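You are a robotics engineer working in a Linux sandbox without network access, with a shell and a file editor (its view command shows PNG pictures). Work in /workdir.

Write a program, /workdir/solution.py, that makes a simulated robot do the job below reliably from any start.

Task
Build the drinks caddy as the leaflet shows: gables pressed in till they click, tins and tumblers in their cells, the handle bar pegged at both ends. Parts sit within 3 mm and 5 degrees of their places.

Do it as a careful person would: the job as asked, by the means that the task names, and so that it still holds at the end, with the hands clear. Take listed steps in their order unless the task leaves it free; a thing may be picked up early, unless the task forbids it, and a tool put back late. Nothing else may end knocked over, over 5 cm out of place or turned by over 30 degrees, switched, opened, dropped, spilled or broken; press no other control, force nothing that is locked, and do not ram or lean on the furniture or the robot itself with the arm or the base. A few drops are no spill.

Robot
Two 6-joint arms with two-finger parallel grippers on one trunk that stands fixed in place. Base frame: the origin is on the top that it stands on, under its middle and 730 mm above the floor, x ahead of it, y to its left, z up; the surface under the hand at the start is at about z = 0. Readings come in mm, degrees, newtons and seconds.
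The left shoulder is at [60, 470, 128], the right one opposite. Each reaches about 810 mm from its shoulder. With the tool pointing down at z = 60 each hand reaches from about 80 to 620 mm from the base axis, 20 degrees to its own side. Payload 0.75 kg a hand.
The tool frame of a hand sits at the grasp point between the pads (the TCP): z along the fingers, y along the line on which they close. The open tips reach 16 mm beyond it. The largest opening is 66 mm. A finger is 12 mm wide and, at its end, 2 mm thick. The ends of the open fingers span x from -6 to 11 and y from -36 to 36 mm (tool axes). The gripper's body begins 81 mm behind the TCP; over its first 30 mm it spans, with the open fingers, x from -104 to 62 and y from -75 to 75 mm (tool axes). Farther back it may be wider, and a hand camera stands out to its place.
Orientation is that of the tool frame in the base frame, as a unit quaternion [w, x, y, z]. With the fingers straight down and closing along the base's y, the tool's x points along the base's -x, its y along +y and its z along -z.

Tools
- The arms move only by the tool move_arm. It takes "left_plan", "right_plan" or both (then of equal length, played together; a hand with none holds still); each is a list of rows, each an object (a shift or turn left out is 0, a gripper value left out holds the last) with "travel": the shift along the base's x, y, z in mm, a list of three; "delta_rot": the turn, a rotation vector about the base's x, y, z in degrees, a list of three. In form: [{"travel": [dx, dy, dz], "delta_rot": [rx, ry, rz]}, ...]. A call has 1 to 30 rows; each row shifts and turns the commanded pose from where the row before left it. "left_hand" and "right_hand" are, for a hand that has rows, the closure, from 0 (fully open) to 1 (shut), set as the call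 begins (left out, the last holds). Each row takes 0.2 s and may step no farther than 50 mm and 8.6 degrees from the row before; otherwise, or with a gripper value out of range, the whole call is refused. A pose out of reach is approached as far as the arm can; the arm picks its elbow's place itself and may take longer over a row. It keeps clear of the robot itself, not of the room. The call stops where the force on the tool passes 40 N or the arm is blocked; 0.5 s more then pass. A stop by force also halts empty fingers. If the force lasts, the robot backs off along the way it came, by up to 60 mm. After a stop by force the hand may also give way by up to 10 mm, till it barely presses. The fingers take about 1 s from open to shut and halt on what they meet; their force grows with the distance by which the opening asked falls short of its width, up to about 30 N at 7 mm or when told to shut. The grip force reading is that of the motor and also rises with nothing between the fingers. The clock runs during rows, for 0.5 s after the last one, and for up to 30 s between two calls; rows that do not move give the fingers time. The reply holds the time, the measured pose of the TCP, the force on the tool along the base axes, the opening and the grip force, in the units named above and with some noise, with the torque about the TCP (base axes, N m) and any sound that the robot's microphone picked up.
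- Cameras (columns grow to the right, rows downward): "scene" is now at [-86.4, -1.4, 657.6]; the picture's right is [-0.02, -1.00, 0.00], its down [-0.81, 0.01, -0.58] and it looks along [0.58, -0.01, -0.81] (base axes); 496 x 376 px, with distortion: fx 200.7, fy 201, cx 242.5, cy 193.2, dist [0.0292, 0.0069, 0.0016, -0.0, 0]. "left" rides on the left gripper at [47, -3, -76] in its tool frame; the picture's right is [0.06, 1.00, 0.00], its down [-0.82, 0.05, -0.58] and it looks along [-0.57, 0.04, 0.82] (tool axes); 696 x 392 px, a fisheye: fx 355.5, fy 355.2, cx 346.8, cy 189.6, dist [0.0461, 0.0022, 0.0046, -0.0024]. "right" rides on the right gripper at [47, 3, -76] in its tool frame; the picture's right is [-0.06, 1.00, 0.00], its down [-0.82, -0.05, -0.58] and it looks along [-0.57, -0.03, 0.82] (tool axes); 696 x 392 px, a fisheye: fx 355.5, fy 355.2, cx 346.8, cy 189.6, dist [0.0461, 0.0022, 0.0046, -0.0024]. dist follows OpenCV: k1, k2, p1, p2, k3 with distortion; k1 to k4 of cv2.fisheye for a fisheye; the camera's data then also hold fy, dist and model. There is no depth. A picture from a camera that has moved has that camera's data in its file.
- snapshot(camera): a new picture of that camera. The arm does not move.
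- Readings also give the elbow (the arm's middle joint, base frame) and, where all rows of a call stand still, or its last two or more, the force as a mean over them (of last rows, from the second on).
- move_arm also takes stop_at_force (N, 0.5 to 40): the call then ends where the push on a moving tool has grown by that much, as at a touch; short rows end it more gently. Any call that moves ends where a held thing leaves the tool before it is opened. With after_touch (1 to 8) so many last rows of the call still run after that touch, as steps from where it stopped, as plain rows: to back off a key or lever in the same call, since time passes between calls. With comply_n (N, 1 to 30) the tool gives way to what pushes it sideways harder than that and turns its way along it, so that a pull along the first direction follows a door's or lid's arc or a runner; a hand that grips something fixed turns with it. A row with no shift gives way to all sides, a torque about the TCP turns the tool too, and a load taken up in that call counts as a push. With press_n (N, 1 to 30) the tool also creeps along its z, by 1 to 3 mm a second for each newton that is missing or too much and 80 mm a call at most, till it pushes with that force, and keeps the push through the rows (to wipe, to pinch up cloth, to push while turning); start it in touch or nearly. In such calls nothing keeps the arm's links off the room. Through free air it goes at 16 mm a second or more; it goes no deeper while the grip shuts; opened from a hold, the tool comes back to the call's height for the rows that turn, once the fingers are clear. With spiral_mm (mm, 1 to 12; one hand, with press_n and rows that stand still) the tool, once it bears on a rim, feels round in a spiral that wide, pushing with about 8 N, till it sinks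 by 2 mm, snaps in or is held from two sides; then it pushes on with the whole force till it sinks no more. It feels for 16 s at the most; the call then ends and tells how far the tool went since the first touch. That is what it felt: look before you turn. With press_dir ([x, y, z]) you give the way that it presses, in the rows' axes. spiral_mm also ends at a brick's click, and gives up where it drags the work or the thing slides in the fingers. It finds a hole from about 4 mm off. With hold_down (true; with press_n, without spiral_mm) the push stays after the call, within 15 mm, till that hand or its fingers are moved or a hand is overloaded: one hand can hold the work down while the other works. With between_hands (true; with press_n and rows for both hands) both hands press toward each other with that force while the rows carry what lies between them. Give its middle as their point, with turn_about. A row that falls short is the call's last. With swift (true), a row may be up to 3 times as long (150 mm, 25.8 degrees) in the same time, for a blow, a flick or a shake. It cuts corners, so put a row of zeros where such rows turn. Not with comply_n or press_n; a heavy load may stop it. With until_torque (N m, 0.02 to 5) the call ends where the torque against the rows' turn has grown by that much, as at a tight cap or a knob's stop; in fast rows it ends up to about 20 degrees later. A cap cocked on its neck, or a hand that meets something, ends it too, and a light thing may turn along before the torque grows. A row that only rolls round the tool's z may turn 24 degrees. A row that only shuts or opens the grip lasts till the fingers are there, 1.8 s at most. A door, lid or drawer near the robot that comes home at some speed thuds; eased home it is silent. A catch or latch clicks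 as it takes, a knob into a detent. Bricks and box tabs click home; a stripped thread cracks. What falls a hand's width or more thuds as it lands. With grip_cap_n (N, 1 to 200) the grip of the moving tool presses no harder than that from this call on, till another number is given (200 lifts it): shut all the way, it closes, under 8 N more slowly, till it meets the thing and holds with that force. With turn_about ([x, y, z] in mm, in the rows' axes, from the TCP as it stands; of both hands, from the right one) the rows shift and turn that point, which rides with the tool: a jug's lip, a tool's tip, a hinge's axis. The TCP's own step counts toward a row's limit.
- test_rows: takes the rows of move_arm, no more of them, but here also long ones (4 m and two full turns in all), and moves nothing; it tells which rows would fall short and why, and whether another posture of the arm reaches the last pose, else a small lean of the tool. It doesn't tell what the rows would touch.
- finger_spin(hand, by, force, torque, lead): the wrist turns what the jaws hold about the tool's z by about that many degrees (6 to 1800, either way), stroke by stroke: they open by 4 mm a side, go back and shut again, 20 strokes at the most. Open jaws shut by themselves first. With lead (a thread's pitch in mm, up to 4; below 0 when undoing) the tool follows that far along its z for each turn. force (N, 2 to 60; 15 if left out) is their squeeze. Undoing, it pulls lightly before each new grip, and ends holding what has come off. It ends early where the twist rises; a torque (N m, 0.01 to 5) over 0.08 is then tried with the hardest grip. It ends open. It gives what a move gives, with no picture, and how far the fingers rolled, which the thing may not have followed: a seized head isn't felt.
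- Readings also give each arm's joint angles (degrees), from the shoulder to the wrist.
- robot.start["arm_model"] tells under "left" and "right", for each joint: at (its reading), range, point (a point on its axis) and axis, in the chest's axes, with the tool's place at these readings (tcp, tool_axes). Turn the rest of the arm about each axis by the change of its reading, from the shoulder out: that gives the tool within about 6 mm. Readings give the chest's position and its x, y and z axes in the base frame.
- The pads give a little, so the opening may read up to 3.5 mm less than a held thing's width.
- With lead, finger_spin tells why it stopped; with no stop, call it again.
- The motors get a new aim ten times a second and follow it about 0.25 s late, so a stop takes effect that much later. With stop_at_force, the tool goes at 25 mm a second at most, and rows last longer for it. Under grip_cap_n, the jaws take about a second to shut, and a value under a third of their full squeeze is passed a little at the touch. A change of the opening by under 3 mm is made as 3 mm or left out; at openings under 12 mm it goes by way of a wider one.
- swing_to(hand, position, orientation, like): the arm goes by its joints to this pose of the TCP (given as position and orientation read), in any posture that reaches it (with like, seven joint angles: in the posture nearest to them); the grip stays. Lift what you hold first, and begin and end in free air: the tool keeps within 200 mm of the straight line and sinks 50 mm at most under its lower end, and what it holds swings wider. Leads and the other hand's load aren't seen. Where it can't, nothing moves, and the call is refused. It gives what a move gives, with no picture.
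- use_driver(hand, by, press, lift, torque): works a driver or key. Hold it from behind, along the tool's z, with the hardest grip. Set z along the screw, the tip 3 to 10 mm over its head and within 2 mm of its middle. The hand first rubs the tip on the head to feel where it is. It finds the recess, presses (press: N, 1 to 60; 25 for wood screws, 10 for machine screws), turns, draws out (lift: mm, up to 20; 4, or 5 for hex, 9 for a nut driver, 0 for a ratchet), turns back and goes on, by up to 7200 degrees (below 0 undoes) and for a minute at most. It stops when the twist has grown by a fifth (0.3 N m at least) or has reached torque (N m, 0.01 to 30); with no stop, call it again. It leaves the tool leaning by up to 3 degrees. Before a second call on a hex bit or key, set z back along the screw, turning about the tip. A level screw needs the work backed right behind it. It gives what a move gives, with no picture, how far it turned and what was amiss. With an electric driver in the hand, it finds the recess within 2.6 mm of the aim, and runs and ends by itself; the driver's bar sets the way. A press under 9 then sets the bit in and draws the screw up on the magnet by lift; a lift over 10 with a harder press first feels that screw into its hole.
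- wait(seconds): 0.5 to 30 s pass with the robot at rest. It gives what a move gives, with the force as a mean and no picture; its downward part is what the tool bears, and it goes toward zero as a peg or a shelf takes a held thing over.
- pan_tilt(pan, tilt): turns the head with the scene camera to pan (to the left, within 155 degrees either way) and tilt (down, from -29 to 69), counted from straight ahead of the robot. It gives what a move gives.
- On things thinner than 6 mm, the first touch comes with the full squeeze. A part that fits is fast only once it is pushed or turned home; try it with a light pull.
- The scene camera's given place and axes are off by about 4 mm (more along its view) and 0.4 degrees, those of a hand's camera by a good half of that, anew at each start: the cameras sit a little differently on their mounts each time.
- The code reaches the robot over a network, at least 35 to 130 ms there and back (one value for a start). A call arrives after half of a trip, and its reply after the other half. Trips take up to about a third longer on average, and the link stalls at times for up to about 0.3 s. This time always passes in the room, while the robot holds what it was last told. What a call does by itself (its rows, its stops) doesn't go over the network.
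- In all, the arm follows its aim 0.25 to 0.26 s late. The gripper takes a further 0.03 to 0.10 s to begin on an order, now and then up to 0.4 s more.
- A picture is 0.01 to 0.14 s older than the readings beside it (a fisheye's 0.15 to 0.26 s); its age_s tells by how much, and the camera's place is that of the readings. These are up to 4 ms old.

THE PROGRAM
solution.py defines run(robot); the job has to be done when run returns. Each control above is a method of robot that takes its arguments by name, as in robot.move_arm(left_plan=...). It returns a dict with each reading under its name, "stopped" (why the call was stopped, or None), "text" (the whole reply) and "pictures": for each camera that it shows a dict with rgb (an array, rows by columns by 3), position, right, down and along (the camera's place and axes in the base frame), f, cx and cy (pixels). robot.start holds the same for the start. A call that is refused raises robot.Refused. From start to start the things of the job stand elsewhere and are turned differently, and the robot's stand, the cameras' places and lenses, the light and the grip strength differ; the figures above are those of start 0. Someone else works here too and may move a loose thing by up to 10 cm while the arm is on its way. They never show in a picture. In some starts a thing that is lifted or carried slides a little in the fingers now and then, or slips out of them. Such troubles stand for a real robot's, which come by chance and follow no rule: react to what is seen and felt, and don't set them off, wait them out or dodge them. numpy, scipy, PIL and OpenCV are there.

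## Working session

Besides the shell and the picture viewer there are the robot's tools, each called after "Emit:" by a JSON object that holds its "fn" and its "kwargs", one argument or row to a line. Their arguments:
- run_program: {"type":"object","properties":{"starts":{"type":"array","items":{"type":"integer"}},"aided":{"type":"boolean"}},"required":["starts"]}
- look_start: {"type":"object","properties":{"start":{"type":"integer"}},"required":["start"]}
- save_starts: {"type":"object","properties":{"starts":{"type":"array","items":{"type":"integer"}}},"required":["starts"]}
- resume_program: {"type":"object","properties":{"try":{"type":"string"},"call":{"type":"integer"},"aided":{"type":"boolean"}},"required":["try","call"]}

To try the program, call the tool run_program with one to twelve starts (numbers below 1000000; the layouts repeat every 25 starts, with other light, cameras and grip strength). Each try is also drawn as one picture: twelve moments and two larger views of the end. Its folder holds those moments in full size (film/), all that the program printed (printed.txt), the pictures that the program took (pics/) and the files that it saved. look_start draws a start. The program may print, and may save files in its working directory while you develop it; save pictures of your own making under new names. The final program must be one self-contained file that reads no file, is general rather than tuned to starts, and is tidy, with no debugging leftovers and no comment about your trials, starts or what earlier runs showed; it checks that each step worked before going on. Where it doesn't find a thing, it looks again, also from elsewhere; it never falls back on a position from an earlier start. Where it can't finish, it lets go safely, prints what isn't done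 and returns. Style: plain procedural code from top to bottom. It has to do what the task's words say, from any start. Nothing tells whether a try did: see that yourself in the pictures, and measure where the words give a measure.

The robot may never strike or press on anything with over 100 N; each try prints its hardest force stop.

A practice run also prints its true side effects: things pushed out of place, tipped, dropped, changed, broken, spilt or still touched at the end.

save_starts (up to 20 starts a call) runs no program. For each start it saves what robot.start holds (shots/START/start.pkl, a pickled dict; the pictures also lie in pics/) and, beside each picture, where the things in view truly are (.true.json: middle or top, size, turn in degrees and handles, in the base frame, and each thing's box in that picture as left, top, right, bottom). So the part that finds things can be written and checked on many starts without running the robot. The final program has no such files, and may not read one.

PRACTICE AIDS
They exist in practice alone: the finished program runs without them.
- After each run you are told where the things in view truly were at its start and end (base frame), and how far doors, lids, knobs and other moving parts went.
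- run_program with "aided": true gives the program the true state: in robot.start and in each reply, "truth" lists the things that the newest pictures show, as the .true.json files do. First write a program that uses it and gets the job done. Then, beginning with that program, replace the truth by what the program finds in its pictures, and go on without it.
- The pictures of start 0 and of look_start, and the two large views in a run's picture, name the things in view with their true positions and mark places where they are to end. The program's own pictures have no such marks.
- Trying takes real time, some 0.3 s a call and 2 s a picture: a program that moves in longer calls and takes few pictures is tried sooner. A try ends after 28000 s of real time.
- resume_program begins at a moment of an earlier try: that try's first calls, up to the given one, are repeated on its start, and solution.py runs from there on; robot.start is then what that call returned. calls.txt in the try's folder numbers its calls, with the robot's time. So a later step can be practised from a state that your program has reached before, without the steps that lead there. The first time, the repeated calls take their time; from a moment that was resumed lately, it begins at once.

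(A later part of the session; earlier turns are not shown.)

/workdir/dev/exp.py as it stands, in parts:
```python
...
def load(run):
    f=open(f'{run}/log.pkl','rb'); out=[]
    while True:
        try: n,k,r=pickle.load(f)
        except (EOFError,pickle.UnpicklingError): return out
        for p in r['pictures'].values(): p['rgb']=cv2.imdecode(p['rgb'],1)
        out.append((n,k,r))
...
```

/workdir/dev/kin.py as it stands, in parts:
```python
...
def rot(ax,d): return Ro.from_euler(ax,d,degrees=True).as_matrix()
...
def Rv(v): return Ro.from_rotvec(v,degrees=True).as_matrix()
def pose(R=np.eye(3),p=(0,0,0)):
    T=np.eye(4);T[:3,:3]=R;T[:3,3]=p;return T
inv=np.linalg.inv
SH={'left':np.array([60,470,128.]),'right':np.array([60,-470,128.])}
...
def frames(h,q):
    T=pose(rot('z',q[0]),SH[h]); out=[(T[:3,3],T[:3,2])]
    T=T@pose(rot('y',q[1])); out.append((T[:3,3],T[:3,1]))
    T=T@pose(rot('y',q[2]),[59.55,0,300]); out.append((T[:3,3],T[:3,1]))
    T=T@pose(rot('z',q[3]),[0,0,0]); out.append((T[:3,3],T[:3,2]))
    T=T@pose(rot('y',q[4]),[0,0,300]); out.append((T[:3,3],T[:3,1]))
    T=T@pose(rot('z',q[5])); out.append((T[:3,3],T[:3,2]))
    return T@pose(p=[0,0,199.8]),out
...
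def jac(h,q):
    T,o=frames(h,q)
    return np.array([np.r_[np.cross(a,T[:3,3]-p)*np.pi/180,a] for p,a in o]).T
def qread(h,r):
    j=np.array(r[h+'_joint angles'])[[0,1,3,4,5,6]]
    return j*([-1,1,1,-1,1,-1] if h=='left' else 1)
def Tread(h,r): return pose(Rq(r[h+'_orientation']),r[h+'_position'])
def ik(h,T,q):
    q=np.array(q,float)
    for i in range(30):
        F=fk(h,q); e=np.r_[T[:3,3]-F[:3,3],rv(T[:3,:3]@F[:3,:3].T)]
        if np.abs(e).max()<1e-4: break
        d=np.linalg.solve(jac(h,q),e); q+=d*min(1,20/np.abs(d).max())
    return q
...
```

View /workdir/v/a.png

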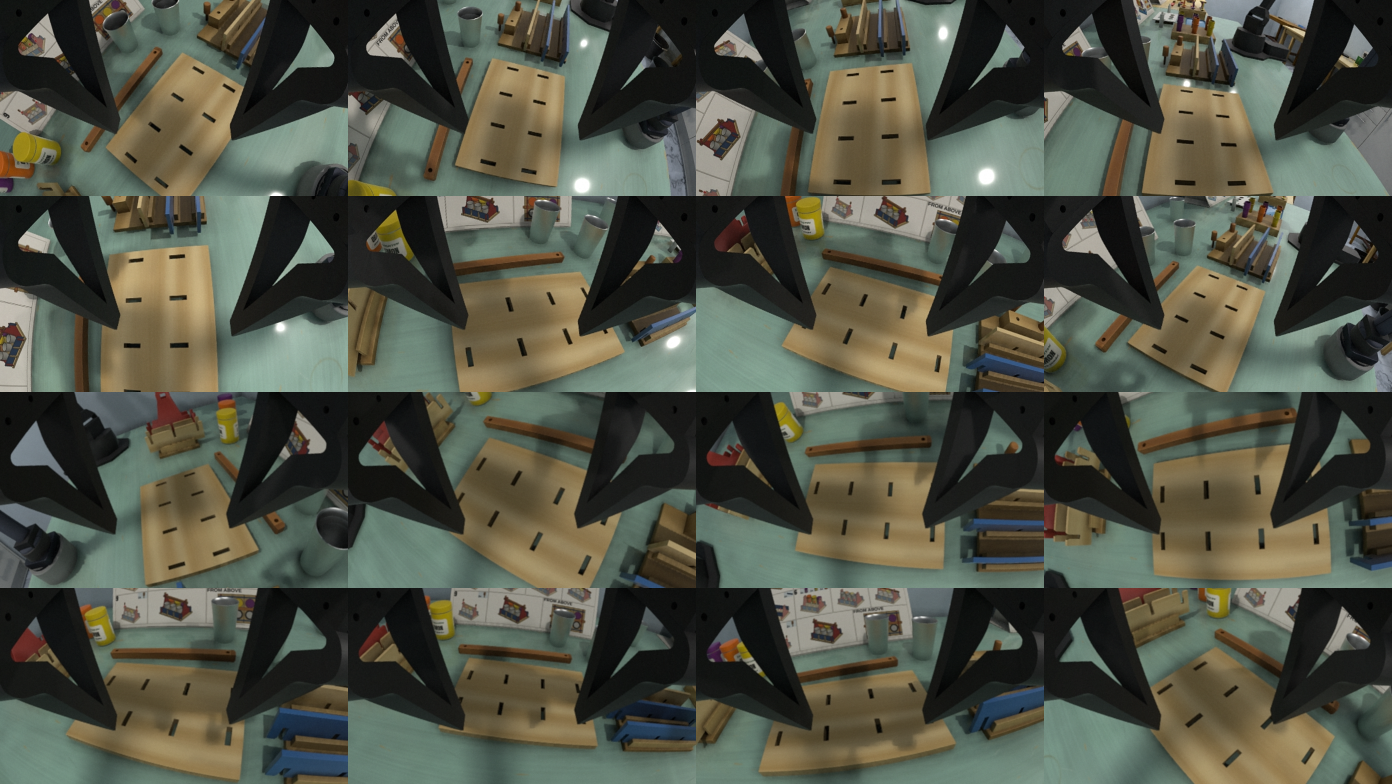

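```bash
cd /workdir; cat > dev/cam0.py <<'E'
import numpy as np, cv2
from kin import *
def campose(P): 
    R=np.array([P['right'],P['down'],P['along']]).T; u,s,v=np.linalg.svd(R); return pose(u@v,P['position'])
def proj(P,X):
    k=P['dist']
    if P['model']=='fisheye':
        r=np.hypot(X[...,0],X[...,1])+1e-9; t=np.arctan2(r,X[...,2]); t2=t*t
        s=t*(1+t2*(k[0]+t2*(k[1]+t2*(k[2]+t2*k[3]))))/r
        x,y=X[...,0]*s,X[...,1]*s
    else:
        a,b=X[...,0]/X[...,2],X[...,1]/X[...,2]; r2=a*a+b*b; s=1+r2*(k[0]+r2*(k[1]+r2*k[4]))
        x=a*s+2*k[2]*a*b+k[3]*(r2+2*a*a); y=b*s+k[2]*(r2+2*b*b)+2*k[3]*a*b
    return np.stack([P['f']*x+P['cx'],P['fy']*y+P['cy']],-1)
def rays(P,uv):
    uv=np.asarray(uv,float); K=np.array([[P['f'],0,P['cx']],[0,P['fy'],P['cy']],[0,0,1]])
    if P['model']=='fisheye':
        x=(uv[...,0]-P['cx'])/P['f']; y=(uv[...,1]-P['cy'])/P['fy']; d=np.hypot(x,y)+1e-9; t=d.copy(); k=P['dist']
        for i in range(8):
            t2=t*t; t=d/(1+t2*(k[0]+t2*(k[1]+t2*(k[2]+t2*k[3]))))
        return np.stack([x/d*np.sin(t),y/d*np.sin(t),np.cos(t)],-1)
    n=cv2.undistortPoints(uv.reshape(-1,1,2),K,np.array(P['dist'])).reshape(uv.shape)
    n=np.concatenate([n,np.ones(n.shape[:-1]+(1,))],-1); return n/np.linalg.norm(n,axis=-1,keepdims=True)
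def app(T,X): return np.asarray(X)@T[:3,:3].T+T[:3,3]
def ortho(P,T,xr,yr,res):
    """resample picture on plane z=0 of frame T (part->camera)"""
    x,y=np.meshgrid(np.arange(*xr,res),np.arange(*yr,res)[::-1]); uv=proj(P,app(T,np.stack([x,y,0*x],-1))).astype(np.float32)
    return cv2.remap(P['rgb'],uv[...,0],uv[...,1],cv2.INTER_CUBIC)
def tw(x): return pose(Rv(x[3:6]),x[:3])
E
cat > dev/cal1.py <<'E'
import sys; sys.path.insert(0,'/workdir/dev')
from exp import *; from cam0 import *
from scipy.optimize import least_squares
from scipy import ndimage as ni
def slots(P):
    im=P['rgb'].astype(float); wood=(im[...,0]>im[...,1]*1.05)&(im[...,0]>im[...,2]*1.4)&(im[...,0]>70)
    g=cv2.cvtColor(P['rgb'],cv2.COLOR_RGB2GRAY); cl=cv2.morphologyEx(g,cv2.MORPH_CLOSE,np.ones((21,21),np.uint8))
    d=(g<cl*0.7); lab,n=ni.label(d); out=[]
    for i,s in enumerate(ni.find_objects(lab)):
        m=lab==i+1; a=m.sum()
        if a<40 or a>900: continue
        ring=ni.binary_dilation(m,iterations=5)&~ni.binary_dilation(m,iterations=2)
        if wood[ring].mean()<.93: continue
        out.append(ni.center_of_mass(m)[::-1])
    return np.array(out)
def fit(P,F,S):
    uv=slots(P)
    if len(uv)<5: return None
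    T0=inv(campose(P))@F; pr=proj(P,app(T0,S)); best=None
    for a in uv:
        for b in pr:
            if np.linalg.norm(a-b)>45: continue
            D=np.linalg.norm(uv[:,None]-(pr+a-b)[None],axis=2); c=np.minimum(D.min(1),15).sum()+0.05*np.linalg.norm(a-b)
            if best is None or c<best[0]: best=(c,D)
    if best is None: return None
    D=best[1]; ok=D.min(1)<18; j=D.argmin(1)[ok]
    if ok.sum()<5: return None
    r=least_squares(lambda x:(proj(P,app(T0@tw(x),S[j]))-uv[ok]).ravel(),np.zeros(6))
    return T0@tw(r.x),np.sqrt(np.mean(r.fun**2)),ok.sum()
if __name__=='__main__':
    L=load('runs/005_start2'); t=[t for t in L[0][2]['truth'] if t['name']=='caddy floor'][0]
    F=pose(rot('z',t['yaw']),np.array(t['centre'])+[0,0,6]); S=np.array([[x,y,0.] for x in(-99,-33,33,99) for y in(-33,33)])
    ims=[]
    for n,k,r in L:
        if n=='snapshot' and k['camera']!='scene':
            P=r['pictures'][k['camera']]; o=fit(P,F,S)
            if o and o[2]==8: print(k,o[1:]); ims.append(ortho(P,o[0],(-130,130),(-95,95),.25))
    m=np.median(ims,0).astype(np.uint8); cv2.imwrite('v/a.png',m[...,::-1])
E
python3 dev/cal1.py
```

```text
{'camera': 'left'} (np.float64(0.05195341237793947), np.int64(8))
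{'camera': 'left'} (np.float64(0.12347497260329995), np.int64(8))
{'camera': 'left'} (np.float64(0.11479639697394634), np.int64(8))
{'camera': 'left'} (np.float64(0.07160966804001247), np.int64(8))
{'camera': 'left'} (np.float64(0.09615163284421334), np.int64(8))
{'camera': 'left'} (np.float64(0.09210899813558525), np.int64(8))
{'camera': 'left'} (np.float64(0.12500134239125343), np.int64(8))
{'camera': 'right'} (np.float64(0.08995811227835855), np.int64(8))
{'camera': 'right'} (np.float64(0.2154128326686803), np.int64(8))
{'camera': 'right'} (np.float64(0.205038492949145), np.int64(8))
{'camera': 'right'} (np.float64(0.10223535054499605), np.int64(8))
{'camera': 'right'} (np.float64(0.31368126294202897), np.int64(8))
{'camera': 'right'} (np.float64(0.13960040158633352), np.int64(8))
{'camera': 'right'} (np.float64(0.274407076941715), np.int64(8))
```

View /workdir/v/a.png

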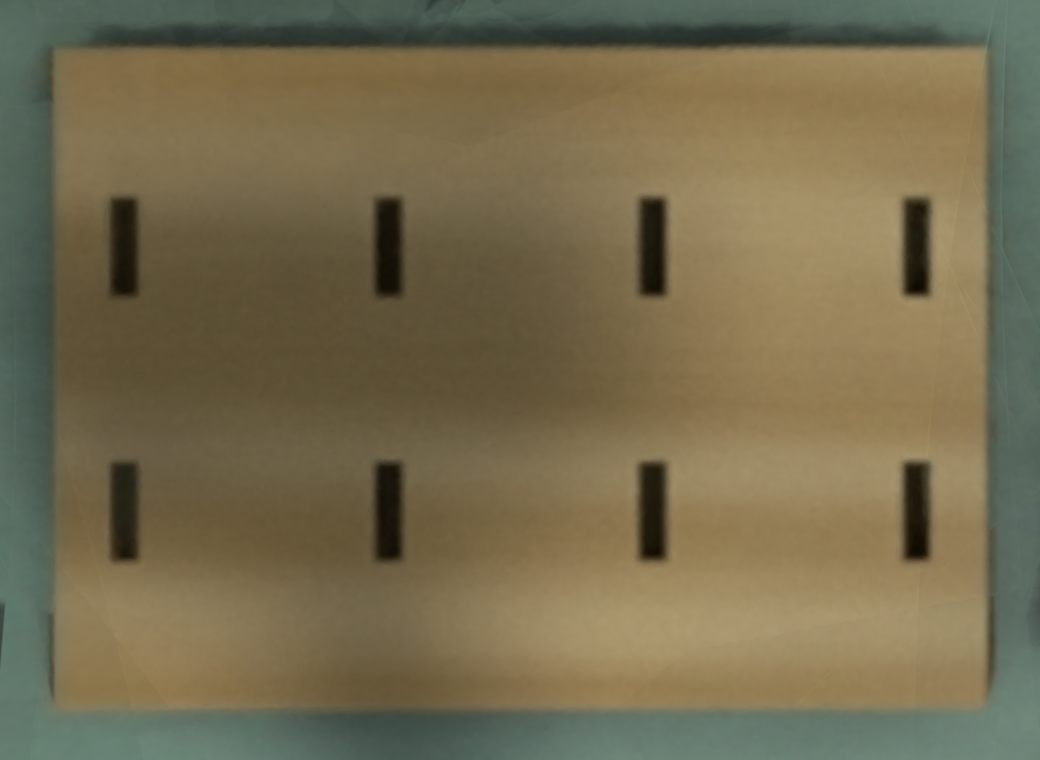

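```bash
cd /workdir; cat > dev/cal2.py <<'E'
from cal1 import *
np.set_printoptions(suppress=True,linewidth=200,precision=2)
S=np.array([[x,y,0.] for x in(-99,-33,33,99) for y in(-33,33)])
D={}
for run in sys.argv[1:]:
    L=load(run); t=[t for t in L[0][2]['truth'] if t['name']=='caddy floor'][0]
    F=pose(rot('z',t['yaw']),np.array(t['centre'])+[0,0,6])
    for n,k,r in L:
        if n=='move_arm': last=r
        if n=='snapshot' and k['camera']!='scene':
            h=k['camera'];P=r['pictures'][h]; o=fit(P,F,S)
            if not o or o[1]>.45 or o[2]<6: continue
            Ct=F@inv(o[0]); Cr=campose(P); q=ik(h,Tread(h,last),qread(h,last)); Tr=fk(h,q); Tt=Ct@inv(Cr)@Tr
            qt=ik(h,Tt,q)
            D.setdefault((run,h),[]).append((q,Tr,Tt,Cr,Ct,np.array(last[h+'_force']+last[h+'_ft_torque']),P['age_s']))
            E=inv(Tr)@Tt
            print(h[0],q.round(0),'dp',(Tt[:3,3]-Tr[:3,3]).round(1),'dr',rv(Tt[:3,:3]@Tr[:3,:3].T).round(1),'dq',(qt-q).round(1))
pickle.dump(D,open('dev/cal.pkl','wb'))
E
python3 dev/cal2.py runs/005_start2 runs/005_start4
```

```text
l [-68.  33.  44.   6. 117. -10.] dp [0.6 3.7 0.5] dr [-0.1  1.5 -0.5] dq [ 0.7 -0.6  0.9 -1.2  0.1  1. ]
l [-53.  17.  70.  -5. 101.  32.] dp [-0.5  1.4  2.1] dr [-0.6  1.4 -0.3] dq [ 0.7  0.  -0.3 -1.4  0.7  0.9]
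l [-66.   6.  93.  10.  76.  26.] dp [-0.4  2.8  0.1] dr [-0.1  1.4  0.2] dq [ 0.8 -0.2  0.1 -1.5  0.5  0.9]
l [-40.  10.  95. -22.  78.  66.] dp [1.2 0.6 2.9] dr [-1.2  1.4 -0. ] dq [ 1.   0.3 -0.5 -1.8  1.   1.2]
l [-73.  21.  73.   2.  83. -86.] dp [-0.3  3.7  0. ] dr [ 0.4  1.4 -0.1] dq [ 0.6 -0.2  0.2 -1.3  0.7  0.9]
l [-56.  -4. 104.  -9.  73.  17.] dp [-0.3  1.9  0.4] dr [-0.7  1.3  0. ] dq [ 1.  -0.2  0.3 -1.6  0.2  1.2]
l [-68.  10.  91.   0.  76. -31.] dp [0.2 3.2 0.1] dr [-0.   1.3  0.1] dq [ 0.8 -0.2  0.3 -1.3  0.4  1. ]
l [-53.  21.  73. -14.  94. -12.] dp [-0.7  1.5  2.6] dr [-0.5  1.2 -0.2] dq [ 0.5 -0.1 -0.1 -1.1  0.7  0.7]
l [-50.  25.  56. -10. 109.  27.] dp [-0.6  2.1  2.2] dr [-0.8  1.3 -0.5] dq [ 0.7 -0.2  0.1 -1.4  0.5  0.9]
l [-70.  24.  68.  13. 101.  28.] dp [ 0.6  3.1 -0.1] dr [-0.1  1.8  0.1] dq [ 0.9 -0.2  0.1 -1.5  0.4  1. ]
l [-61.  31.  51.  -6. 108. -31.] dp [-1.   2.2  1.4] dr [-0.   1.1 -0.6] dq [ 0.4 -0.1  0.  -0.9  0.7  0.8]
l [-58.  38.  45.  -5. 108.  30.] dp [-0.6  2.6  2.3] dr [-0.5  1.6 -0.3] dq [ 0.7 -0.3  0.2 -1.5  0.6  0.7]
l [-85.  15.  78.  13.  87. -73.] dp [-0.1  5.  -1.8] dr [0.7 1.1 0.1] dq [ 0.5 -0.4  0.8 -1.   0.3  0.5]
l [-70.  22.  62.  -6.  91. -96.] dp [-0.   4.4  0.9] dr [ 0.1  1.5 -0.5] dq [ 0.8 -0.4  0.5 -1.4  0.6  1.1]
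l [-83.   8.  93.  10.  76. -53.] dp [ 1.3  5.  -1.3] dr [0.3 1.2 0.3] dq [ 0.8 -0.5  0.8 -1.2  0.1  0.8]
r [ 48.   7.  93.  19.  77. -34.] dp [ 0.9 -0.2  3.9] dr [1.8 0.4 1.2] dq [-0.9 -0.4  0.1  1.7  0.  -2.5]
r [60. 33. 59. 16. 94. 30.] dp [ 1.1 -0.7  3.1] dr [1.6 0.6 1.3] dq [-0.6 -0.6  0.6  1.2 -0.5 -2.2]
r [56. 37. 56. 27. 89. 55.] dp [ 2.3 -2.4  4. ] dr [2.1 0.3 1.1] dq [-0.8 -1.   1.5  1.4 -0.9 -2.7]
r [75. 14. 92. -7. 63. 62.] dp [ 0.9 -2.1  1.4] dr [0.2 0.6 1.3] dq [-0.6 -0.5  0.4  1.2 -0.2 -2.3]
r [ 85.  26.  75. -20.  76.  98.] dp [ 0.9 -3.4  0.3] dr [-0.6  1.1  1.5] dq [-0.6 -0.6  0.7  1.1 -0.2 -2.4]
r [71. 31. 63. -3. 86. 25.] dp [ 0.7 -1.5  1.7] dr [0.7 1.  1.5] dq [-0.6 -0.7  0.8  1.2 -0.6 -2.2]
r [70. 13. 89.  1. 68. 23.] dp [ 0.9 -1.6  2.1] dr [0.9 0.8 1.3] dq [-0.8 -0.6  0.5  1.5 -0.4 -2.5]
r [ 68.   3. 105.   2.  54.  27.] dp [ 0.7 -1.9  1.6] dr [0.8 0.2 1. ] dq [-0.6 -0.7  0.7  1.2 -0.6 -2.2]
r [ 67.  39.  47.  -8. 102. -19.] dp [ 0.4 -0.5  2.2] dr [0.6 1.7 1.7] dq [-0.6 -0.2 -0.3  1.4  0.2 -2.3]
r [ 49.  25.  61.  10.  97. -42.] dp [ 0.6 -0.9  1. ] dr [2.1 1.  1.7] dq [-0.9 -0.6  1.   2.  -0.8 -2.7]
r [ 44.  33.  56.  19.  99. -68.] dp [ 0.  -0.8  2.2] dr [2.5 0.6 1.3] dq [-0.8 -0.9  1.5  1.9 -1.1 -2.6]
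r [69. 36. 52.  0. 97. 49.] dp [ 0.8 -1.3  1.2] dr [0.6 1.1 1.7] dq [-0.5 -0.4  0.5  1.  -0.3 -2.2]
r [ 52.  11.  90.  10.  67. -68.] dp [2.5 0.1 4.2] dr [0.9 1.  1.6] dq [-1.1  0.3 -1.1  1.9  1.2 -2.9]
r [ 53.  19.  76.   5.  81. -60.] dp [ 0.2 -0.3  2.2] dr [1.4 1.  1.6] dq [-0.8 -0.3  0.1  1.8 -0.  -2.6]
r [71. 21. 71.  4. 84. 49.] dp [ 1.  -1.5  1. ] dr [0.9 0.7 1.6] dq [-0.7 -0.6  0.8  1.2 -0.6 -2.4]
r [ 55.  31.  51.   8. 103. -28.] dp [1.  0.2 4.3] dr [1.3 1.2 1.8] dq [-0.7  0.2 -1.1  1.5  0.8 -2.2]
r [60. 22. 65. 14. 92. 30.] dp [ 1.1 -0.5  3.3] dr [1.4 0.6 1.5] dq [-0.7 -0.4  0.1  1.3 -0.1 -2.2]
r [83. 10. 89. -5. 72. 52.] dp [ 7.2  1.2 -2.6] dr [-2.2 -3.1  3.9] dq [ 0.4  1.4 -1.3 -2.9  1.4 -3.3]
r [ 52.   5.  96.  19.  76. -31.] dp [ 1.9 -1.8 -4.6] dr [-2.1 -2.1  4.3] dq [ 1.   1.  -1.1 -2.9  1.2 -2.6]
r [ 87.  26.  74. -20.  78. 100.] dp [ 8.2  2.6 -0. ] dr [-2.8 -2.9  3.5] dq [ 0.2  1.6 -2.  -2.8  1.8 -3.8]
r [74. 30. 64. -4. 85. 28.] dp [ 5.1  0.5 -2.3] dr [-2.5 -2.2  3.7] dq [ 0.6  1.7 -2.2 -2.8  2.  -3.1]
r [73. 13. 90. -0. 68. 27.] dp [ 5.5  0.  -3.2] dr [-2.3 -2.5  4.3] dq [ 0.4  1.3 -1.3 -2.6  1.4 -3.3]
r [ 52.  22.  65.  10.  95. -40.] dp [ 0.9 -1.  -3.9] dr [-2.3 -1.7  3.5] dq [ 1.1  0.9 -1.  -2.9  1.2 -2.4]
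r [ 46.  29.  62.  20.  96. -66.] dp [ 0.3 -2.1 -4.3] dr [-1.9 -1.6  3.7] dq [ 1.   0.9 -1.2 -2.8  1.4 -2.5]
r [ 55.   9.  93.   9.  66. -65.] dp [ 1.  -2.3 -4.7] dr [-2.7 -2.4  4.1] dq [ 1.   0.7 -0.5 -3.   1.  -2.5]
r [ 56.  17.  79.   5.  80. -57.] dp [ 1.8 -1.9 -3.4] dr [-2.6 -2.   3.9] dq [ 1.   0.9 -0.8 -3.   1.2 -2.6]
r [74. 20. 72.  4. 84. 51.] dp [ 5.3  1.3 -4.4] dr [-2.2 -2.9  3.7] dq [ 0.8  1.8 -2.1 -3.2  1.8 -2.7]
r [ 58.  29.  56.   8. 101. -25.] dp [ 1.5 -0.4 -2.6] dr [-2.3 -2.   3.3] dq [ 1.1  1.3 -1.8 -3.1  1.7 -2.3]
```

```bash
cd /workdir; cat > dev/cal3.py <<'E'
from cal1 import *
np.set_printoptions(suppress=True,linewidth=200,precision=2)
S=np.array([[x,y,0.] for x in(-99,-33,33,99) for y in(-33,33)])
def match(P,F):
    uv=slots(P)
    if len(uv)<5: return None
    T0=inv(campose(P))@F; pr=proj(P,app(T0,S)); best=None; ra=rays(P,uv); rb=app(T0,S); rb/=np.linalg.norm(rb,axis=1)[:,None]
    for a in ra:
        for b in rb:
            if a@b<np.cos(np.radians(8)): continue
            for roll in range(-6,7,2):
                R=Rv(a*roll)@Ro.from_rotvec(np.cross(b,a)).as_matrix()
                D=np.linalg.norm(ra[:,None]-(rb@R.T)[None],axis=2)*355; c=np.minimum(D.min(1),15).sum()+0.5*np.linalg.norm(rv(R))
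                if best is None or c<best[0]: best=(c,D)
    if best is None: return None
    D=best[1]; ok=D.min(1)<15; j=D.argmin(1)[ok]
    if ok.sum()<5: return None
    r=least_squares(lambda x:(proj(P,app(T0@tw(x),S[j]))-uv[ok]).ravel(),np.zeros(6))
    if np.sqrt(np.mean(r.fun**2))>.4: return None
    return S[j],uv[ok],T0@tw(r.x)
def grav(h,q):
    T,o=frames(h,q); pts=[((o[1][0]+o[2][0])/2,.8,1),((o[2][0]+o[4][0])/2,.8,2),(T[:3,3]-120*T[:3,2],.9,5)]
    return np.array([sum(m*9.81e-3*np.cross(p-o[j][0],[0,0,-1])@o[j][1] for p,m,k in pts if k>=j) for j in range(6)])
D={}
for run in sys.argv[1:]:
    L=load(run); t=[t for t in L[0][2]['truth'] if t['name']=='caddy floor'][0]
    F=pose(rot('z',t['yaw']),np.array(t['centre'])+[0,0,6])
    for n,k,r in L:
        if n=='move_arm': last=r
        if n=='note': cmd=k['cmd']
        if n=='snapshot' and k['camera']!='scene':
            h=k['camera'];P=r['pictures'][h]; o=match(P,F)
            if not o: continue
            q=ik(h,Tread(h,last),qread(h,last)); tau=jac(h,q).T@np.r_[np.array(last[h+'_force'])*.0573,np.array(last[h+'_ft_torque'])]
            D.setdefault(run,{'F':F}).setdefault(h,[]).append(dict(q=q,X=inv(fk(h,q))@campose(P),P={k:v for k,v in P.items() if k!='rgb'},S=o[0],uv=o[1],T=o[2],g=grav(h,q),tau=tau,lag=q-ik(h,cmd,q)))
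pickle.dump(D,open('dev/cal.pkl','wb'))
E
python3 dev/cal3.py runs/005_start2 runs/005_start4
cat > dev/cal4.py <<'E'
from cal1 import *
np.set_printoptions(suppress=True,linewidth=200,precision=2)
D=pickle.load(open('dev/cal.pkl','rb'))
for run,d in D.items():
  for h in SH:
    obs=d[h]; print(run,h,len(obs))
    if run.endswith('2'):
        for o in obs[:10]: print('   ',o['q'].round(0),'lag',o['lag'],'tau',o['tau'],'g',o['g'])
    for name,sg in [('off',[1,1,1,1,0,0,0]),('off+mount',[1,1,1,1,1,0,0]),('+grav',[1,1,1,1,1,1,0]),('+tau',[1,1,1,1,1,1,1])]:
        sig=np.r_[[3]*6,[.5,.5,.4],np.array([1.5]*3+[.2]*3)*sg[4],np.array([.5]*6)*sg[5],np.array([.5]*6)*sg[6]]
        def cam(x,o):
            x=x*sig
            return inv(fk(h,o['q']+x[:6]+x[15:21]*o['g']+x[21:27]*o['tau'])@o['X']@tw(x[9:15]))@d['F']@tw([x[6],x[7],0,0,0,x[8]])
        def f(x): return np.concatenate([(proj(o['P'],app(cam(x,o),o['S']))-o['uv']).ravel()/.5 for o in obs]+[x])
        r=least_squares(f,np.zeros(27)); x=r.x*sig
        E=np.array([(inv(cam(r.x,o))@inv(o['X']))[:3,3]-(inv(o['T'])@inv(o['X']))[:3,3] for o in obs])
        print('  ',name,'px %.2f'%(np.sqrt(np.mean(r.fun[:-27]**2))*.5),'tcp',E.std(0),x[:6],x[9:15],x[15:21] if sg[5] else '',x[21:] if sg[6] else '')
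E
python3 dev/cal4.py
```

```text
runs/005_start2 left 18
    [-68.  33.  44.   6. 117. -10.] lag [ 0.37 -0.45  0.02 -0.65  0.27 -0.04] tau [ 0.79  1.99  4.31  0.07  3.04 -0.02] g [ 0.    7.99  3.56 -0.06 -0.18 -0.  ]
    [-53.  17.  70.  -5. 101.  32.] lag [ 0.18  2.22 -1.62 -0.81  1.41 -0.3 ] tau [ 0.06 -0.71 -3.8  -0.08 -2.46 -0.02] g [ 0.    6.67  3.72  0.06 -0.1   0.  ]
    [-66.   6.  93.  10.  76.  26.] lag [ 0.68  1.26 -0.68 -1.4   0.71  1.26] tau [-0.21 -0.05 -3.62  0.14 -2.37 -0.02] g [ 0.    5.69  3.84 -0.11  0.06 -0.  ]
    [-40.  10.  95. -22.  78.  66.] lag [ 0.36 -0.15 -0.35 -0.74  1.56 -0.09] tau [-0.92  0.33  2.58  0.19  1.48 -0.01] g [ 0.    5.94  3.7   0.25 -0.03 -0.  ]
    [-65.   7.  97.  -4.  67. -42.] lag [-0.39  1.14 -0.43  0.35  0.45 -0.04] tau [-0.43  0.09 -3.78 -0.23 -2.52  0.04] g [ 0.    5.79  3.82  0.04  0.11 -0.  ]
    [-73.  21.  73.   2.  83. -86.] lag [-0.36 -0.61  0.2   0.86  0.43 -0.41] tau [ 0.32  1.07  3.66  0.01  2.29 -0.  ] g [ 0.    7.22  3.86 -0.03  0.05 -0.  ]
    [-56.  -4. 104.  -9.  73.  17.] lag [ 0.27  1.34 -1.12 -0.93  0.8   0.47] tau [ 0.33 -0.1  -3.29 -0.05 -2.35 -0.  ] g [0.   4.62 3.87 0.1  0.09 0.  ]
    [-53.  41.  43. -24. 109. -49.] lag [-0.31 -0.8   1.03  0.37 -0.69 -0.  ] tau [-1.52  1.94  4.41  0.39  3.62  0.02] g [ 0.    8.65  3.64  0.27 -0.14 -0.  ]
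    [-68.  10.  91.   0.  76. -31.] lag [ 0.01  1.29 -0.46 -0.18  0.39 -0.36] tau [ 0.15 -0.04 -3.83  0.02 -2.57 -0.03] g [ 0.    6.1   3.77 -0.    0.03  0.  ]
    [-53.  21.  73. -14.  94. -12.] lag [-0.12 -0.7   0.38 -0.24 -0.02 -0.18] tau [-0.55  1.08  3.6   0.35  2.1   0.  ] g [ 0.    7.06  3.71  0.17 -0.11  0.  ]
   off px 0.49 tcp [0.47 0.55 0.49] [ 0.77 -0.2  -0.06 -1.62  0.89 -0.07] [0. 0. 0. 0. 0. 0.]  
   off+mount px 0.30 tcp [0.44 0.48 0.49] [ 0.73 -0.07 -0.14 -1.58  0.9   0.03] [-0.39 -1.07  0.51 -0.34  0.1   0.08]  
   +grav px 0.28 tcp [0.47 0.47 0.49] [ 0.73 -0.16  0.37 -1.59  0.88  0.01] [-0.33 -1.17  0.47 -0.36  0.1   0.08] [-0.    0.   -0.11  0.1  -0.07  0.  ] 
   +tau px 0.26 tcp [0.45 0.46 0.49] [ 0.76 -0.24  0.18 -1.62  0.85  0.08] [-0.39 -1.08  0.42 -0.32  0.11  0.08] [ 0.    0.01 -0.05  0.12 -0.01 -0.  ] [ 0.02  0.   -0.    0.13  0.    0.29]
runs/005_start2 right 19
    [ 48.   7.  93.  19.  77. -34.] lag [-0.77 -0.55  0.34  1.04  1.34 -0.35] tau [ 0.3   1.09  3.66 -0.56  2.18 -0.  ] g [ 0.    5.75  3.81 -0.22  0.02  0.  ]
    [60. 33. 59. 16. 94. 30.] lag [-0.27 -1.2   1.69  0.08 -0.79  0.13] tau [ 0.67  1.54  4.11 -0.41  2.8  -0.03] g [ 0.    8.13  3.76 -0.2  -0.07 -0.  ]
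    [62. 21. 71. 16. 84. 53.] lag [-0.1   1.08  0.24 -0.04 -0.1   0.18] tau [-1.23 -0.25 -3.46 -0.13 -2.59 -0.  ] g [ 0.    7.24  3.87 -0.19  0.04  0.  ]
    [56. 37. 56. 27. 89. 55.] lag [ 0.19 -1.27  2.   -0.37 -1.23  0.23] tau [ 1.69  1.72  4.18 -0.41  3.   -0.05] g [ 0.    8.47  3.8  -0.32 -0.02  0.  ]
    [75. 14. 92. -7. 63. 62.] lag [-0.11  0.7   0.37  0.   -0.12  0.15] tau [ 0.12 -0.49 -3.84 -0.08 -2.29  0.06] g [0.   6.47 3.81 0.07 0.13 0.  ]
    [ 85.  38.  45. -11. 101.  79.] lag [ 0.15 -1.16  2.08 -0.56 -1.12 -0.09] tau [-1.01  2.14  4.41  0.01  3.32 -0.03] g [ 0.    8.55  3.74  0.13 -0.06 -0.  ]
    [ 85.  26.  75. -20.  76.  98.] lag [ 0.44  0.96  0.69 -0.58 -0.15  0.24] tau [ 1.02 -0.57 -3.74 -0.18 -2.58 -0.02] g [ 0.    7.59  3.79  0.23  0.02 -0.  ]
    [71. 31. 63. -3. 86. 25.] lag [ 0.01 -1.18  1.64  0.63 -0.69  0.04] tau [ 0.05  1.81  4.16  0.08  2.59 -0.02] g [ 0.    8.05  3.82  0.04  0.01 -0.  ]
    [70. 13. 89.  1. 68. 23.] lag [ 0.    0.98 -0.01  0.73  0.32 -0.43] tau [ 0.49 -0.48 -3.46  0.14 -2.08 -0.05] g [ 0.    6.46  3.85 -0.01  0.12  0.  ]
    [ 68.   3. 105.   2.  54.  27.] lag [-0.03  0.63  0.04  0.55  0.22 -0.89] tau [ 0.09 -0.31 -3.18  0.03 -1.78 -0.03] g [ 0.    5.41  3.87 -0.02  0.22  0.  ]
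   off px 0.83 tcp [0.71 0.61 0.99] [-0.86 -0.54  0.27  1.67 -0.05 -2.23] [0. 0. 0. 0. 0. 0.]  
   off+mount px 0.33 tcp [0.55 0.71 0.9 ] [-0.69 -0.21  0.12  1.51 -0.07 -2.66] [-1.1   0.49 -0.14 -0.3   0.04  0.04]  
   +grav px 0.32 tcp [0.54 0.74 0.91] [-0.69 -0.44  0.01  1.52 -0.22 -2.66] [-1.05  0.82 -0.55 -0.28  0.03  0.03] [ 0.    0.01  0.1  -0.03 -0.47  0.  ] 
   +tau px 0.30 tcp [0.54 0.75 0.92] [-0.7  -0.46 -0.3   1.53 -0.21 -2.66] [-0.95  0.65 -0.33 -0.28  0.    0.01] [-0.    0.01  0.19  0.04 -0.39  0.  ] [-0.01  0.01  0.   -0.01  0.01 -0.29]Traceback (most recent call last):
  File "/workdir/dev/cal4.py", line 6, in <module>
    obs=d[h]; print(run,h,len(obs))
        ~^^^
KeyError: 'left'
```

```bash
cd /workdir; sed -i "s/    obs=d\[h\];/    if h not in d: continue\n    obs=d[h];/; s/if run.endswith('2')/if 0/" dev/cal4.py; python3 dev/cal4.py | tail -5; python3 - <<'E'
import sys; sys.path.insert(0,'/workdir/dev')
from exp import *
L=load('runs/005_start4')
ims=[]
for n,k,r in L:
    if n=='snapshot' and k['camera']!='scene': ims.append(cv2.resize(r['pictures'][k['camera']]['rgb'][::-1,::-1,::-1],None,fx=.5,fy=.5,interpolation=cv2.INTER_AREA))
cv2.imwrite('v/a.png',np.vstack([np.hstack(ims[i*4:i*4+4]) for i in (0,5)]))
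E
```

```text
runs/005_start4 right 16
   off px 0.66 tcp [0.86 1.13 0.59] [ 0.39  0.09  0.32 -2.67  1.02 -3.97] [0. 0. 0. 0. 0. 0.]  
   off+mount px 0.35 tcp [0.39 0.59 0.43] [ 0.35  0.18  0.13 -2.59  0.97 -2.68] [ 2.97  0.23  1.49 -0.04 -0.11 -0.13]  
   +grav px 0.35 tcp [0.44 0.71 0.47] [ 0.36  0.9   0.74 -2.62  1.05 -2.7 ] [ 2.78  1.26  0.08 -0.05 -0.07 -0.1 ] [ 0.   -0.04 -0.26 -0.65  0.23  0.  ] 
   +tau px 0.35 tcp [0.45 0.75 0.5 ] [ 0.35  1.01  0.98 -2.62  1.09 -2.7 ] [ 2.69  1.44 -0.23 -0.07 -0.05 -0.09] [-0.   -0.04 -0.35 -0.72  0.29  0.  ] [ 0.01 -0.02  0.01  0.02 -0.01  0.15]
```

View /workdir/v/a.png

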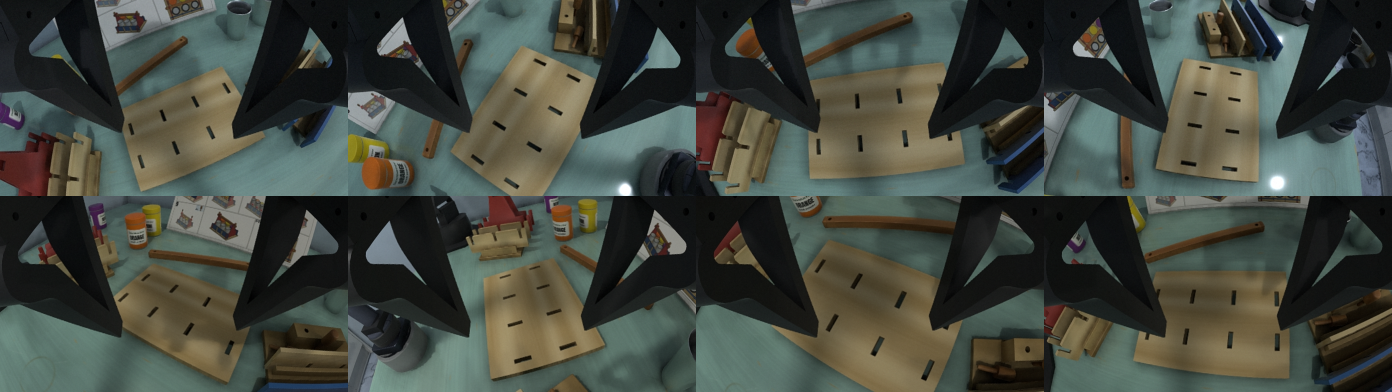

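```bash
cd /workdir; cat > dev/fr1.py <<'E'
from exp import *
np.set_printoptions(suppress=True,linewidth=200,precision=2)
def grav(h,q):
    T,o=frames(h,q); pts=[((o[1][0]+o[2][0])/2,.8,1),((o[2][0]+o[4][0])/2,.8,2),(T[:3,3]-120*T[:3,2],.9,5)]
    return np.array([sum(m*9.81e-3*np.cross(p-o[j][0],[0,0,-1])@o[j][1] for p,m,k in pts if k>=j) for j in range(6)])
def tau(h,q,r):
    J=jac(h,q); return J[:3].T@np.array(r[h+'_force'])*.0573+J[3:].T@np.array(r[h+'_ft_torque'])
import sys
for run in sys.argv[1:]:
  L=load(run)
  for h in SH:
    rows=[];qp=None
    for i,(n,k,r) in enumerate(L):
        if n=='move_arm' and h+'_plan' in k:
            q=ik(h,Tread(h,r),qread(h,r)); qc=ik(h,L[i+1][1]['cmd'],q)
            if qp is not None: rows.append((q,q-qc,tau(h,q,r),grav(h,q),q-qp))
            qp=q
    q,lag,t,g,dq=map(np.array,zip(*rows)); print(run,h,len(q))
    for j in range(6):
        A=np.c_[t[:,j],g[:,j],np.ones(len(q))]; c=np.linalg.lstsq(A,lag[:,j],rcond=None)[0]
        p=dq[:,j]>1.5; m=dq[:,j]<-1.5
        print('  j',j,'deg/Nm,grav,const',c,'res %.2f'%(A@c-lag[:,j]).std(),' tau+ %.2f(%.2f) tau- %.2f(%.2f)'%(t[p,j].mean(),t[p,j].std(),t[m,j].mean(),t[m,j].std()),' lag+ %.2f(%.2f) lag- %.2f(%.2f)'%(lag[p,j].mean(),lag[p,j].std(),lag[m,j].mean(),lag[m,j].std()))
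    if run.endswith('2') and h=='right':
        for a in range(0,len(q)): print(q[a].round(0),'dq',dq[a].round(0),'lag',lag[a],'tau',t[a])
E
cd dev; python3 fr1.py ../runs/005_start2 ../runs/005_start4
```

```text
../runs/005_start2 left 74
  j 0 deg/Nm,grav,const [ 0.24  0.   -0.06] res 0.25  tau+ -0.38(0.55) tau- 0.15(0.48)  lag+ -0.16(0.44) lag- 0.17(0.36)
  j 1 deg/Nm,grav,const [-0.24 -0.29  2.5 ] res 0.67  tau+ 1.25(0.48) tau- -0.18(0.23)  lag+ -0.25(0.39) lag- 1.48(0.41)
  j 2 deg/Nm,grav,const [ 0.14  1.62 -6.74] res 0.36  tau+ -3.59(0.32) tau- 3.79(0.65)  lag+ -1.02(0.50) lag- -0.28(0.75)
  j 3 deg/Nm,grav,const [ 0.41  1.03 -0.24] res 0.43  tau+ 0.02(0.17) tau- 0.08(0.19)  lag+ -0.60(0.77) lag- -0.05(0.69)
  j 4 deg/Nm,grav,const [-0.09 -1.9   0.46] res 0.34  tau+ 1.82(1.86) tau- -2.45(0.20)  lag+ 0.49(0.58) lag- 0.74(0.43)
  j 5 deg/Nm,grav,const [2.65 0.   0.01] res 0.31  tau+ -0.01(0.01) tau- 0.00(0.02)  lag+ -0.15(0.42) lag- 0.08(0.56)
../runs/005_start2 right 23
  j 0 deg/Nm,grav,const [ 0.14  0.   -0.24] res 0.30  tau+ -0.27(0.63) tau- 0.42(0.58)  lag+ -0.29(0.24) lag- -0.16(0.28)
  j 1 deg/Nm,grav,const [-0.84  0.07  0.28] res 0.68  tau+ 1.60(0.42) tau- -0.35(0.35)  lag+ -0.61(0.70) lag- 1.14(0.55)
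  j 2 deg/Nm,grav,const [ 0.15  1.21 -4.46] res 1.04  tau+ -3.27(0.64) tau- 3.95(0.40)  lag+ -0.35(0.79) lag- 0.73(1.23)
  j 3 deg/Nm,grav,const [ 1.32 -1.81  0.46] res 0.52  tau+ -0.08(0.21) tau- -0.08(0.16)  lag+ 0.65(0.47) lag- 0.35(0.65)
  j 4 deg/Nm,grav,const [-0.01  2.46  0.31] res 1.08  tau+ 1.87(1.86) tau- -1.49(1.83)  lag+ 0.17(1.20) lag- 0.50(0.96)
  j 5 deg/Nm,grav,const [ 3.07  0.   -0.08] res 0.35  tau+ -0.01(0.03) tau- -0.00(0.02)  lag+ -0.13(0.33) lag- -0.08(0.39)
[ 48.   7.  93.  19.  77. -34.] dq [ 26.  28.  -6.  19. -25. -56.] lag [-0.77 -0.55  0.34  1.04  1.34 -0.35] tau [ 0.3   1.09  3.66 -0.56  2.18 -0.  ]
[60. 33. 59. 16. 94. 30.] dq [ 12.  26. -34.  -3.  16.  64.] lag [-0.27 -1.2   1.69  0.08 -0.79  0.13] tau [ 0.67  1.54  4.11 -0.41  2.8  -0.03]
[62. 21. 71. 16. 84. 53.] dq [  2. -12.  12.  -0.  -9.  23.] lag [-0.1   1.08  0.24 -0.04 -0.1   0.18] tau [-1.23 -0.25 -3.46 -0.13 -2.59 -0.  ]
[56. 37. 56. 27. 89. 55.] dq [ -6.  15. -15.  11.   4.   2.] lag [ 0.19 -1.27  2.   -0.37 -1.23  0.23] tau [ 1.69  1.72  4.18 -0.41  3.   -0.05]
[75. 14. 92. -7. 63. 62.] dq [ 19. -23.  36. -33. -26.   7.] lag [-0.11  0.7   0.37  0.   -0.12  0.15] tau [ 0.12 -0.49 -3.84 -0.08 -2.29  0.06]
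[ 85.  38.  45. -11. 101.  79.] dq [  9.  25. -47.  -4.  38.  17.] lag [ 0.15 -1.16  2.08 -0.56 -1.12 -0.09] tau [-1.01  2.14  4.41  0.01  3.32 -0.03]
[ 85.  26.  75. -20.  76.  98.] dq [ -0. -13.  30.  -9. -25.  19.] lag [ 0.44  0.96  0.69 -0.58 -0.15  0.24] tau [ 1.02 -0.57 -3.74 -0.18 -2.58 -0.02]
[71. 31. 63. -3. 86. 25.] dq [-13.   5. -12.  16.   9. -72.] lag [ 0.01 -1.18  1.64  0.63 -0.69  0.04] tau [ 0.05  1.81  4.16  0.08  2.59 -0.02]
[70. 13. 89.  1. 68. 23.] dq [ -2. -18.  26.   4. -18.  -2.] lag [ 0.    0.98 -0.01  0.73  0.32 -0.43] tau [ 0.49 -0.48 -3.46  0.14 -2.08 -0.05]
[ 68.   3. 105.   2.  54.  27.] dq [ -2. -10.  15.   2. -13.   4.] lag [-0.03  0.63  0.04  0.55  0.22 -0.89] tau [ 0.09 -0.31 -3.18  0.03 -1.78 -0.03]
[ 67.  39.  47.  -8. 102. -19.] dq [ -1.  36. -57. -10.  48. -46.] lag [-0.58 -0.05 -0.25  1.23  0.77  0.04] tau [-0.66  1.8   4.3   0.1   3.23  0.  ]
[ 49.  25.  61.  10.  97. -42.] dq [-18. -13.  13.  18.  -6. -23.] lag [-0.45  2.36 -1.59  1.11  1.62  0.05] tau [-0.05  0.45 -1.64  0.01 -1.95  0.  ]
[ 44.  33.  56.  19.  99. -68.] dq [ -5.   7.  -5.  10.   2. -26.] lag [-0.13  0.79 -1.44  0.79  2.14  0.76] tau [ 1.2   0.97  3.3  -0.12  2.5   0.01]
[69. 36. 52.  0. 97. 49.] dq [ 25.   3.  -3. -19.  -2. 117.] lag [-0.21 -1.19  1.71  0.21 -0.71 -0.26] tau [-0.04  2.33  4.43  0.01  2.87 -0.04]
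[ 52.  11.  90.  10.  67. -68.] dq [ -17.  -25.   37.    9.  -30. -117.] lag [-0.37  2.07 -1.98  0.86  2.98 -0.53] tau [-0.24 -0.13 -2.82  0.08 -1.85 -0.01]
[ 53.  19.  76.   5.  81. -60.] dq [  1.   8. -14.  -4.  14.   9.] lag [-0.71  0.09 -0.79  1.04  2.12 -0.58] tau [-0.18  1.59  4.09 -0.23  2.29 -0.02]
[65. 30. 63.  0. 91. 27.] dq [ 12.  11. -13.  -5.   9.  87.] lag [-0.41 -1.16  1.56  0.58 -0.78 -0.45] tau [ 0.04  0.96  3.41 -0.11  2.44 -0.03]
[71. 21. 71.  4. 84. 49.] dq [ 6. -9.  8.  4. -6. 21.] lag [-0.32  1.18 -0.05  0.17  0.06 -0.19] tau [-0.66 -0.76 -3.85 -0.13 -2.61 -0.01]
[ 55.  31.  51.   8. 103. -28.] dq [-16.  11. -20.   4.  19. -76.] lag [-0.36  0.15 -0.55  1.4   1.25  0.16] tau [ 0.63  1.62  3.44  0.03  2.38 -0.02]
[60. 22. 65. 14. 92. 30.] dq [  4.  -9.  13.   5. -11.  58.] lag [-0.35  1.28 -0.09  0.3   0.26  0.04] tau [-1.06 -1.01 -3.92  0.03 -2.7   0.02]
[65. 20. 75.  1. 86. 15.] dq [  5.  -2.  11. -13.  -6. -15.] lag [-0.53  1.23 -0.21  1.11  0.29  0.09] tau [ 0.15 -0.34 -3.69  0.15 -2.57  0.01]
[60.  3. 82. -0. 94. 59.] dq [ -5. -17.   7.  -1.   9.  44.] lag [ 0.23  0.76 -0.36 -0.16 -0.36 -0.24] tau [ 0.32 -0.27 -2.99  0.12 -2.24 -0.01]
[ 22. -21.  99.   1. 102.  22.] dq [-38. -25.  16.   1.   8. -37.] lag [-0.68  0.4  -1.3   0.72  0.5  -0.64] tau [-0.01 -0.1  -2.59  0.   -1.79  0.03]
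../runs/005_start4 left 74
  j 0 deg/Nm,grav,const [0.19 0.   0.07] res 0.20  tau+ -0.24(0.53) tau- 0.20(0.43)  lag+ -0.00(0.32) lag- 0.10(0.36)
  j 1 deg/Nm,grav,const [-0.14 -0.28  2.57] res 0.80  tau+ 0.82(0.86) tau- 0.08(0.26)  lag+ -0.49(0.49) lag- 1.24(0.41)
  j 2 deg/Nm,grav,const [ 0.14 -1.52  5.32] res 0.41  tau+ -2.84(0.62) tau- 2.82(1.31)  lag+ -0.79(0.58) lag- 0.10(0.82)
  j 3 deg/Nm,grav,const [ 0.47  1.58 -0.59] res 0.35  tau+ -0.01(0.15) tau- 0.03(0.15)  lag+ -0.90(0.52) lag- -0.12(0.55)
  j 4 deg/Nm,grav,const [-0.1   0.01  0.66] res 0.37  tau+ 1.36(1.63) tau- -1.87(0.77)  lag+ 0.43(0.64) lag- 0.84(0.57)
  j 5 deg/Nm,grav,const [2.3  0.   0.22] res 0.28  tau+ -0.01(0.03) tau- 0.01(0.03)  lag+ 0.01(0.39) lag- 0.17(0.47)
../runs/005_start4 right 23
  j 0 deg/Nm,grav,const [ 0.13  0.   -0.2 ] res 0.22  tau+ 0.10(0.57) tau- 0.38(0.79)  lag+ -0.14(0.20) lag- -0.17(0.24)
  j 1 deg/Nm,grav,const [-0.73 -0.02  0.94] res 0.72  tau+ 1.68(0.39) tau- -0.29(0.53)  lag+ -0.53(0.68) lag- 1.11(0.71)
  j 2 deg/Nm,grav,const [  0.17   3.13 -12.12] res 0.93  tau+ -2.75(2.07) tau- 4.20(0.30)  lag+ -0.63(0.78) lag- 0.43(1.11)
  j 3 deg/Nm,grav,const [ 0.64 -0.87  0.43] res 0.48  tau+ -0.04(0.23) tau- -0.06(0.17)  lag+ 0.53(0.49) lag- 0.44(0.53)
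  j 4 deg/Nm,grav,const [-0.05  0.93  0.57] res 1.01  tau+ 1.90(1.85) tau- -1.87(1.49)  lag+ 0.35(1.01) lag- 0.71(0.89)
  j 5 deg/Nm,grav,const [ 6.49  0.   -0.23] res 0.35  tau+ -0.00(0.03) tau- 0.02(0.02)  lag+ -0.36(0.34) lag- -0.02(0.37)
```

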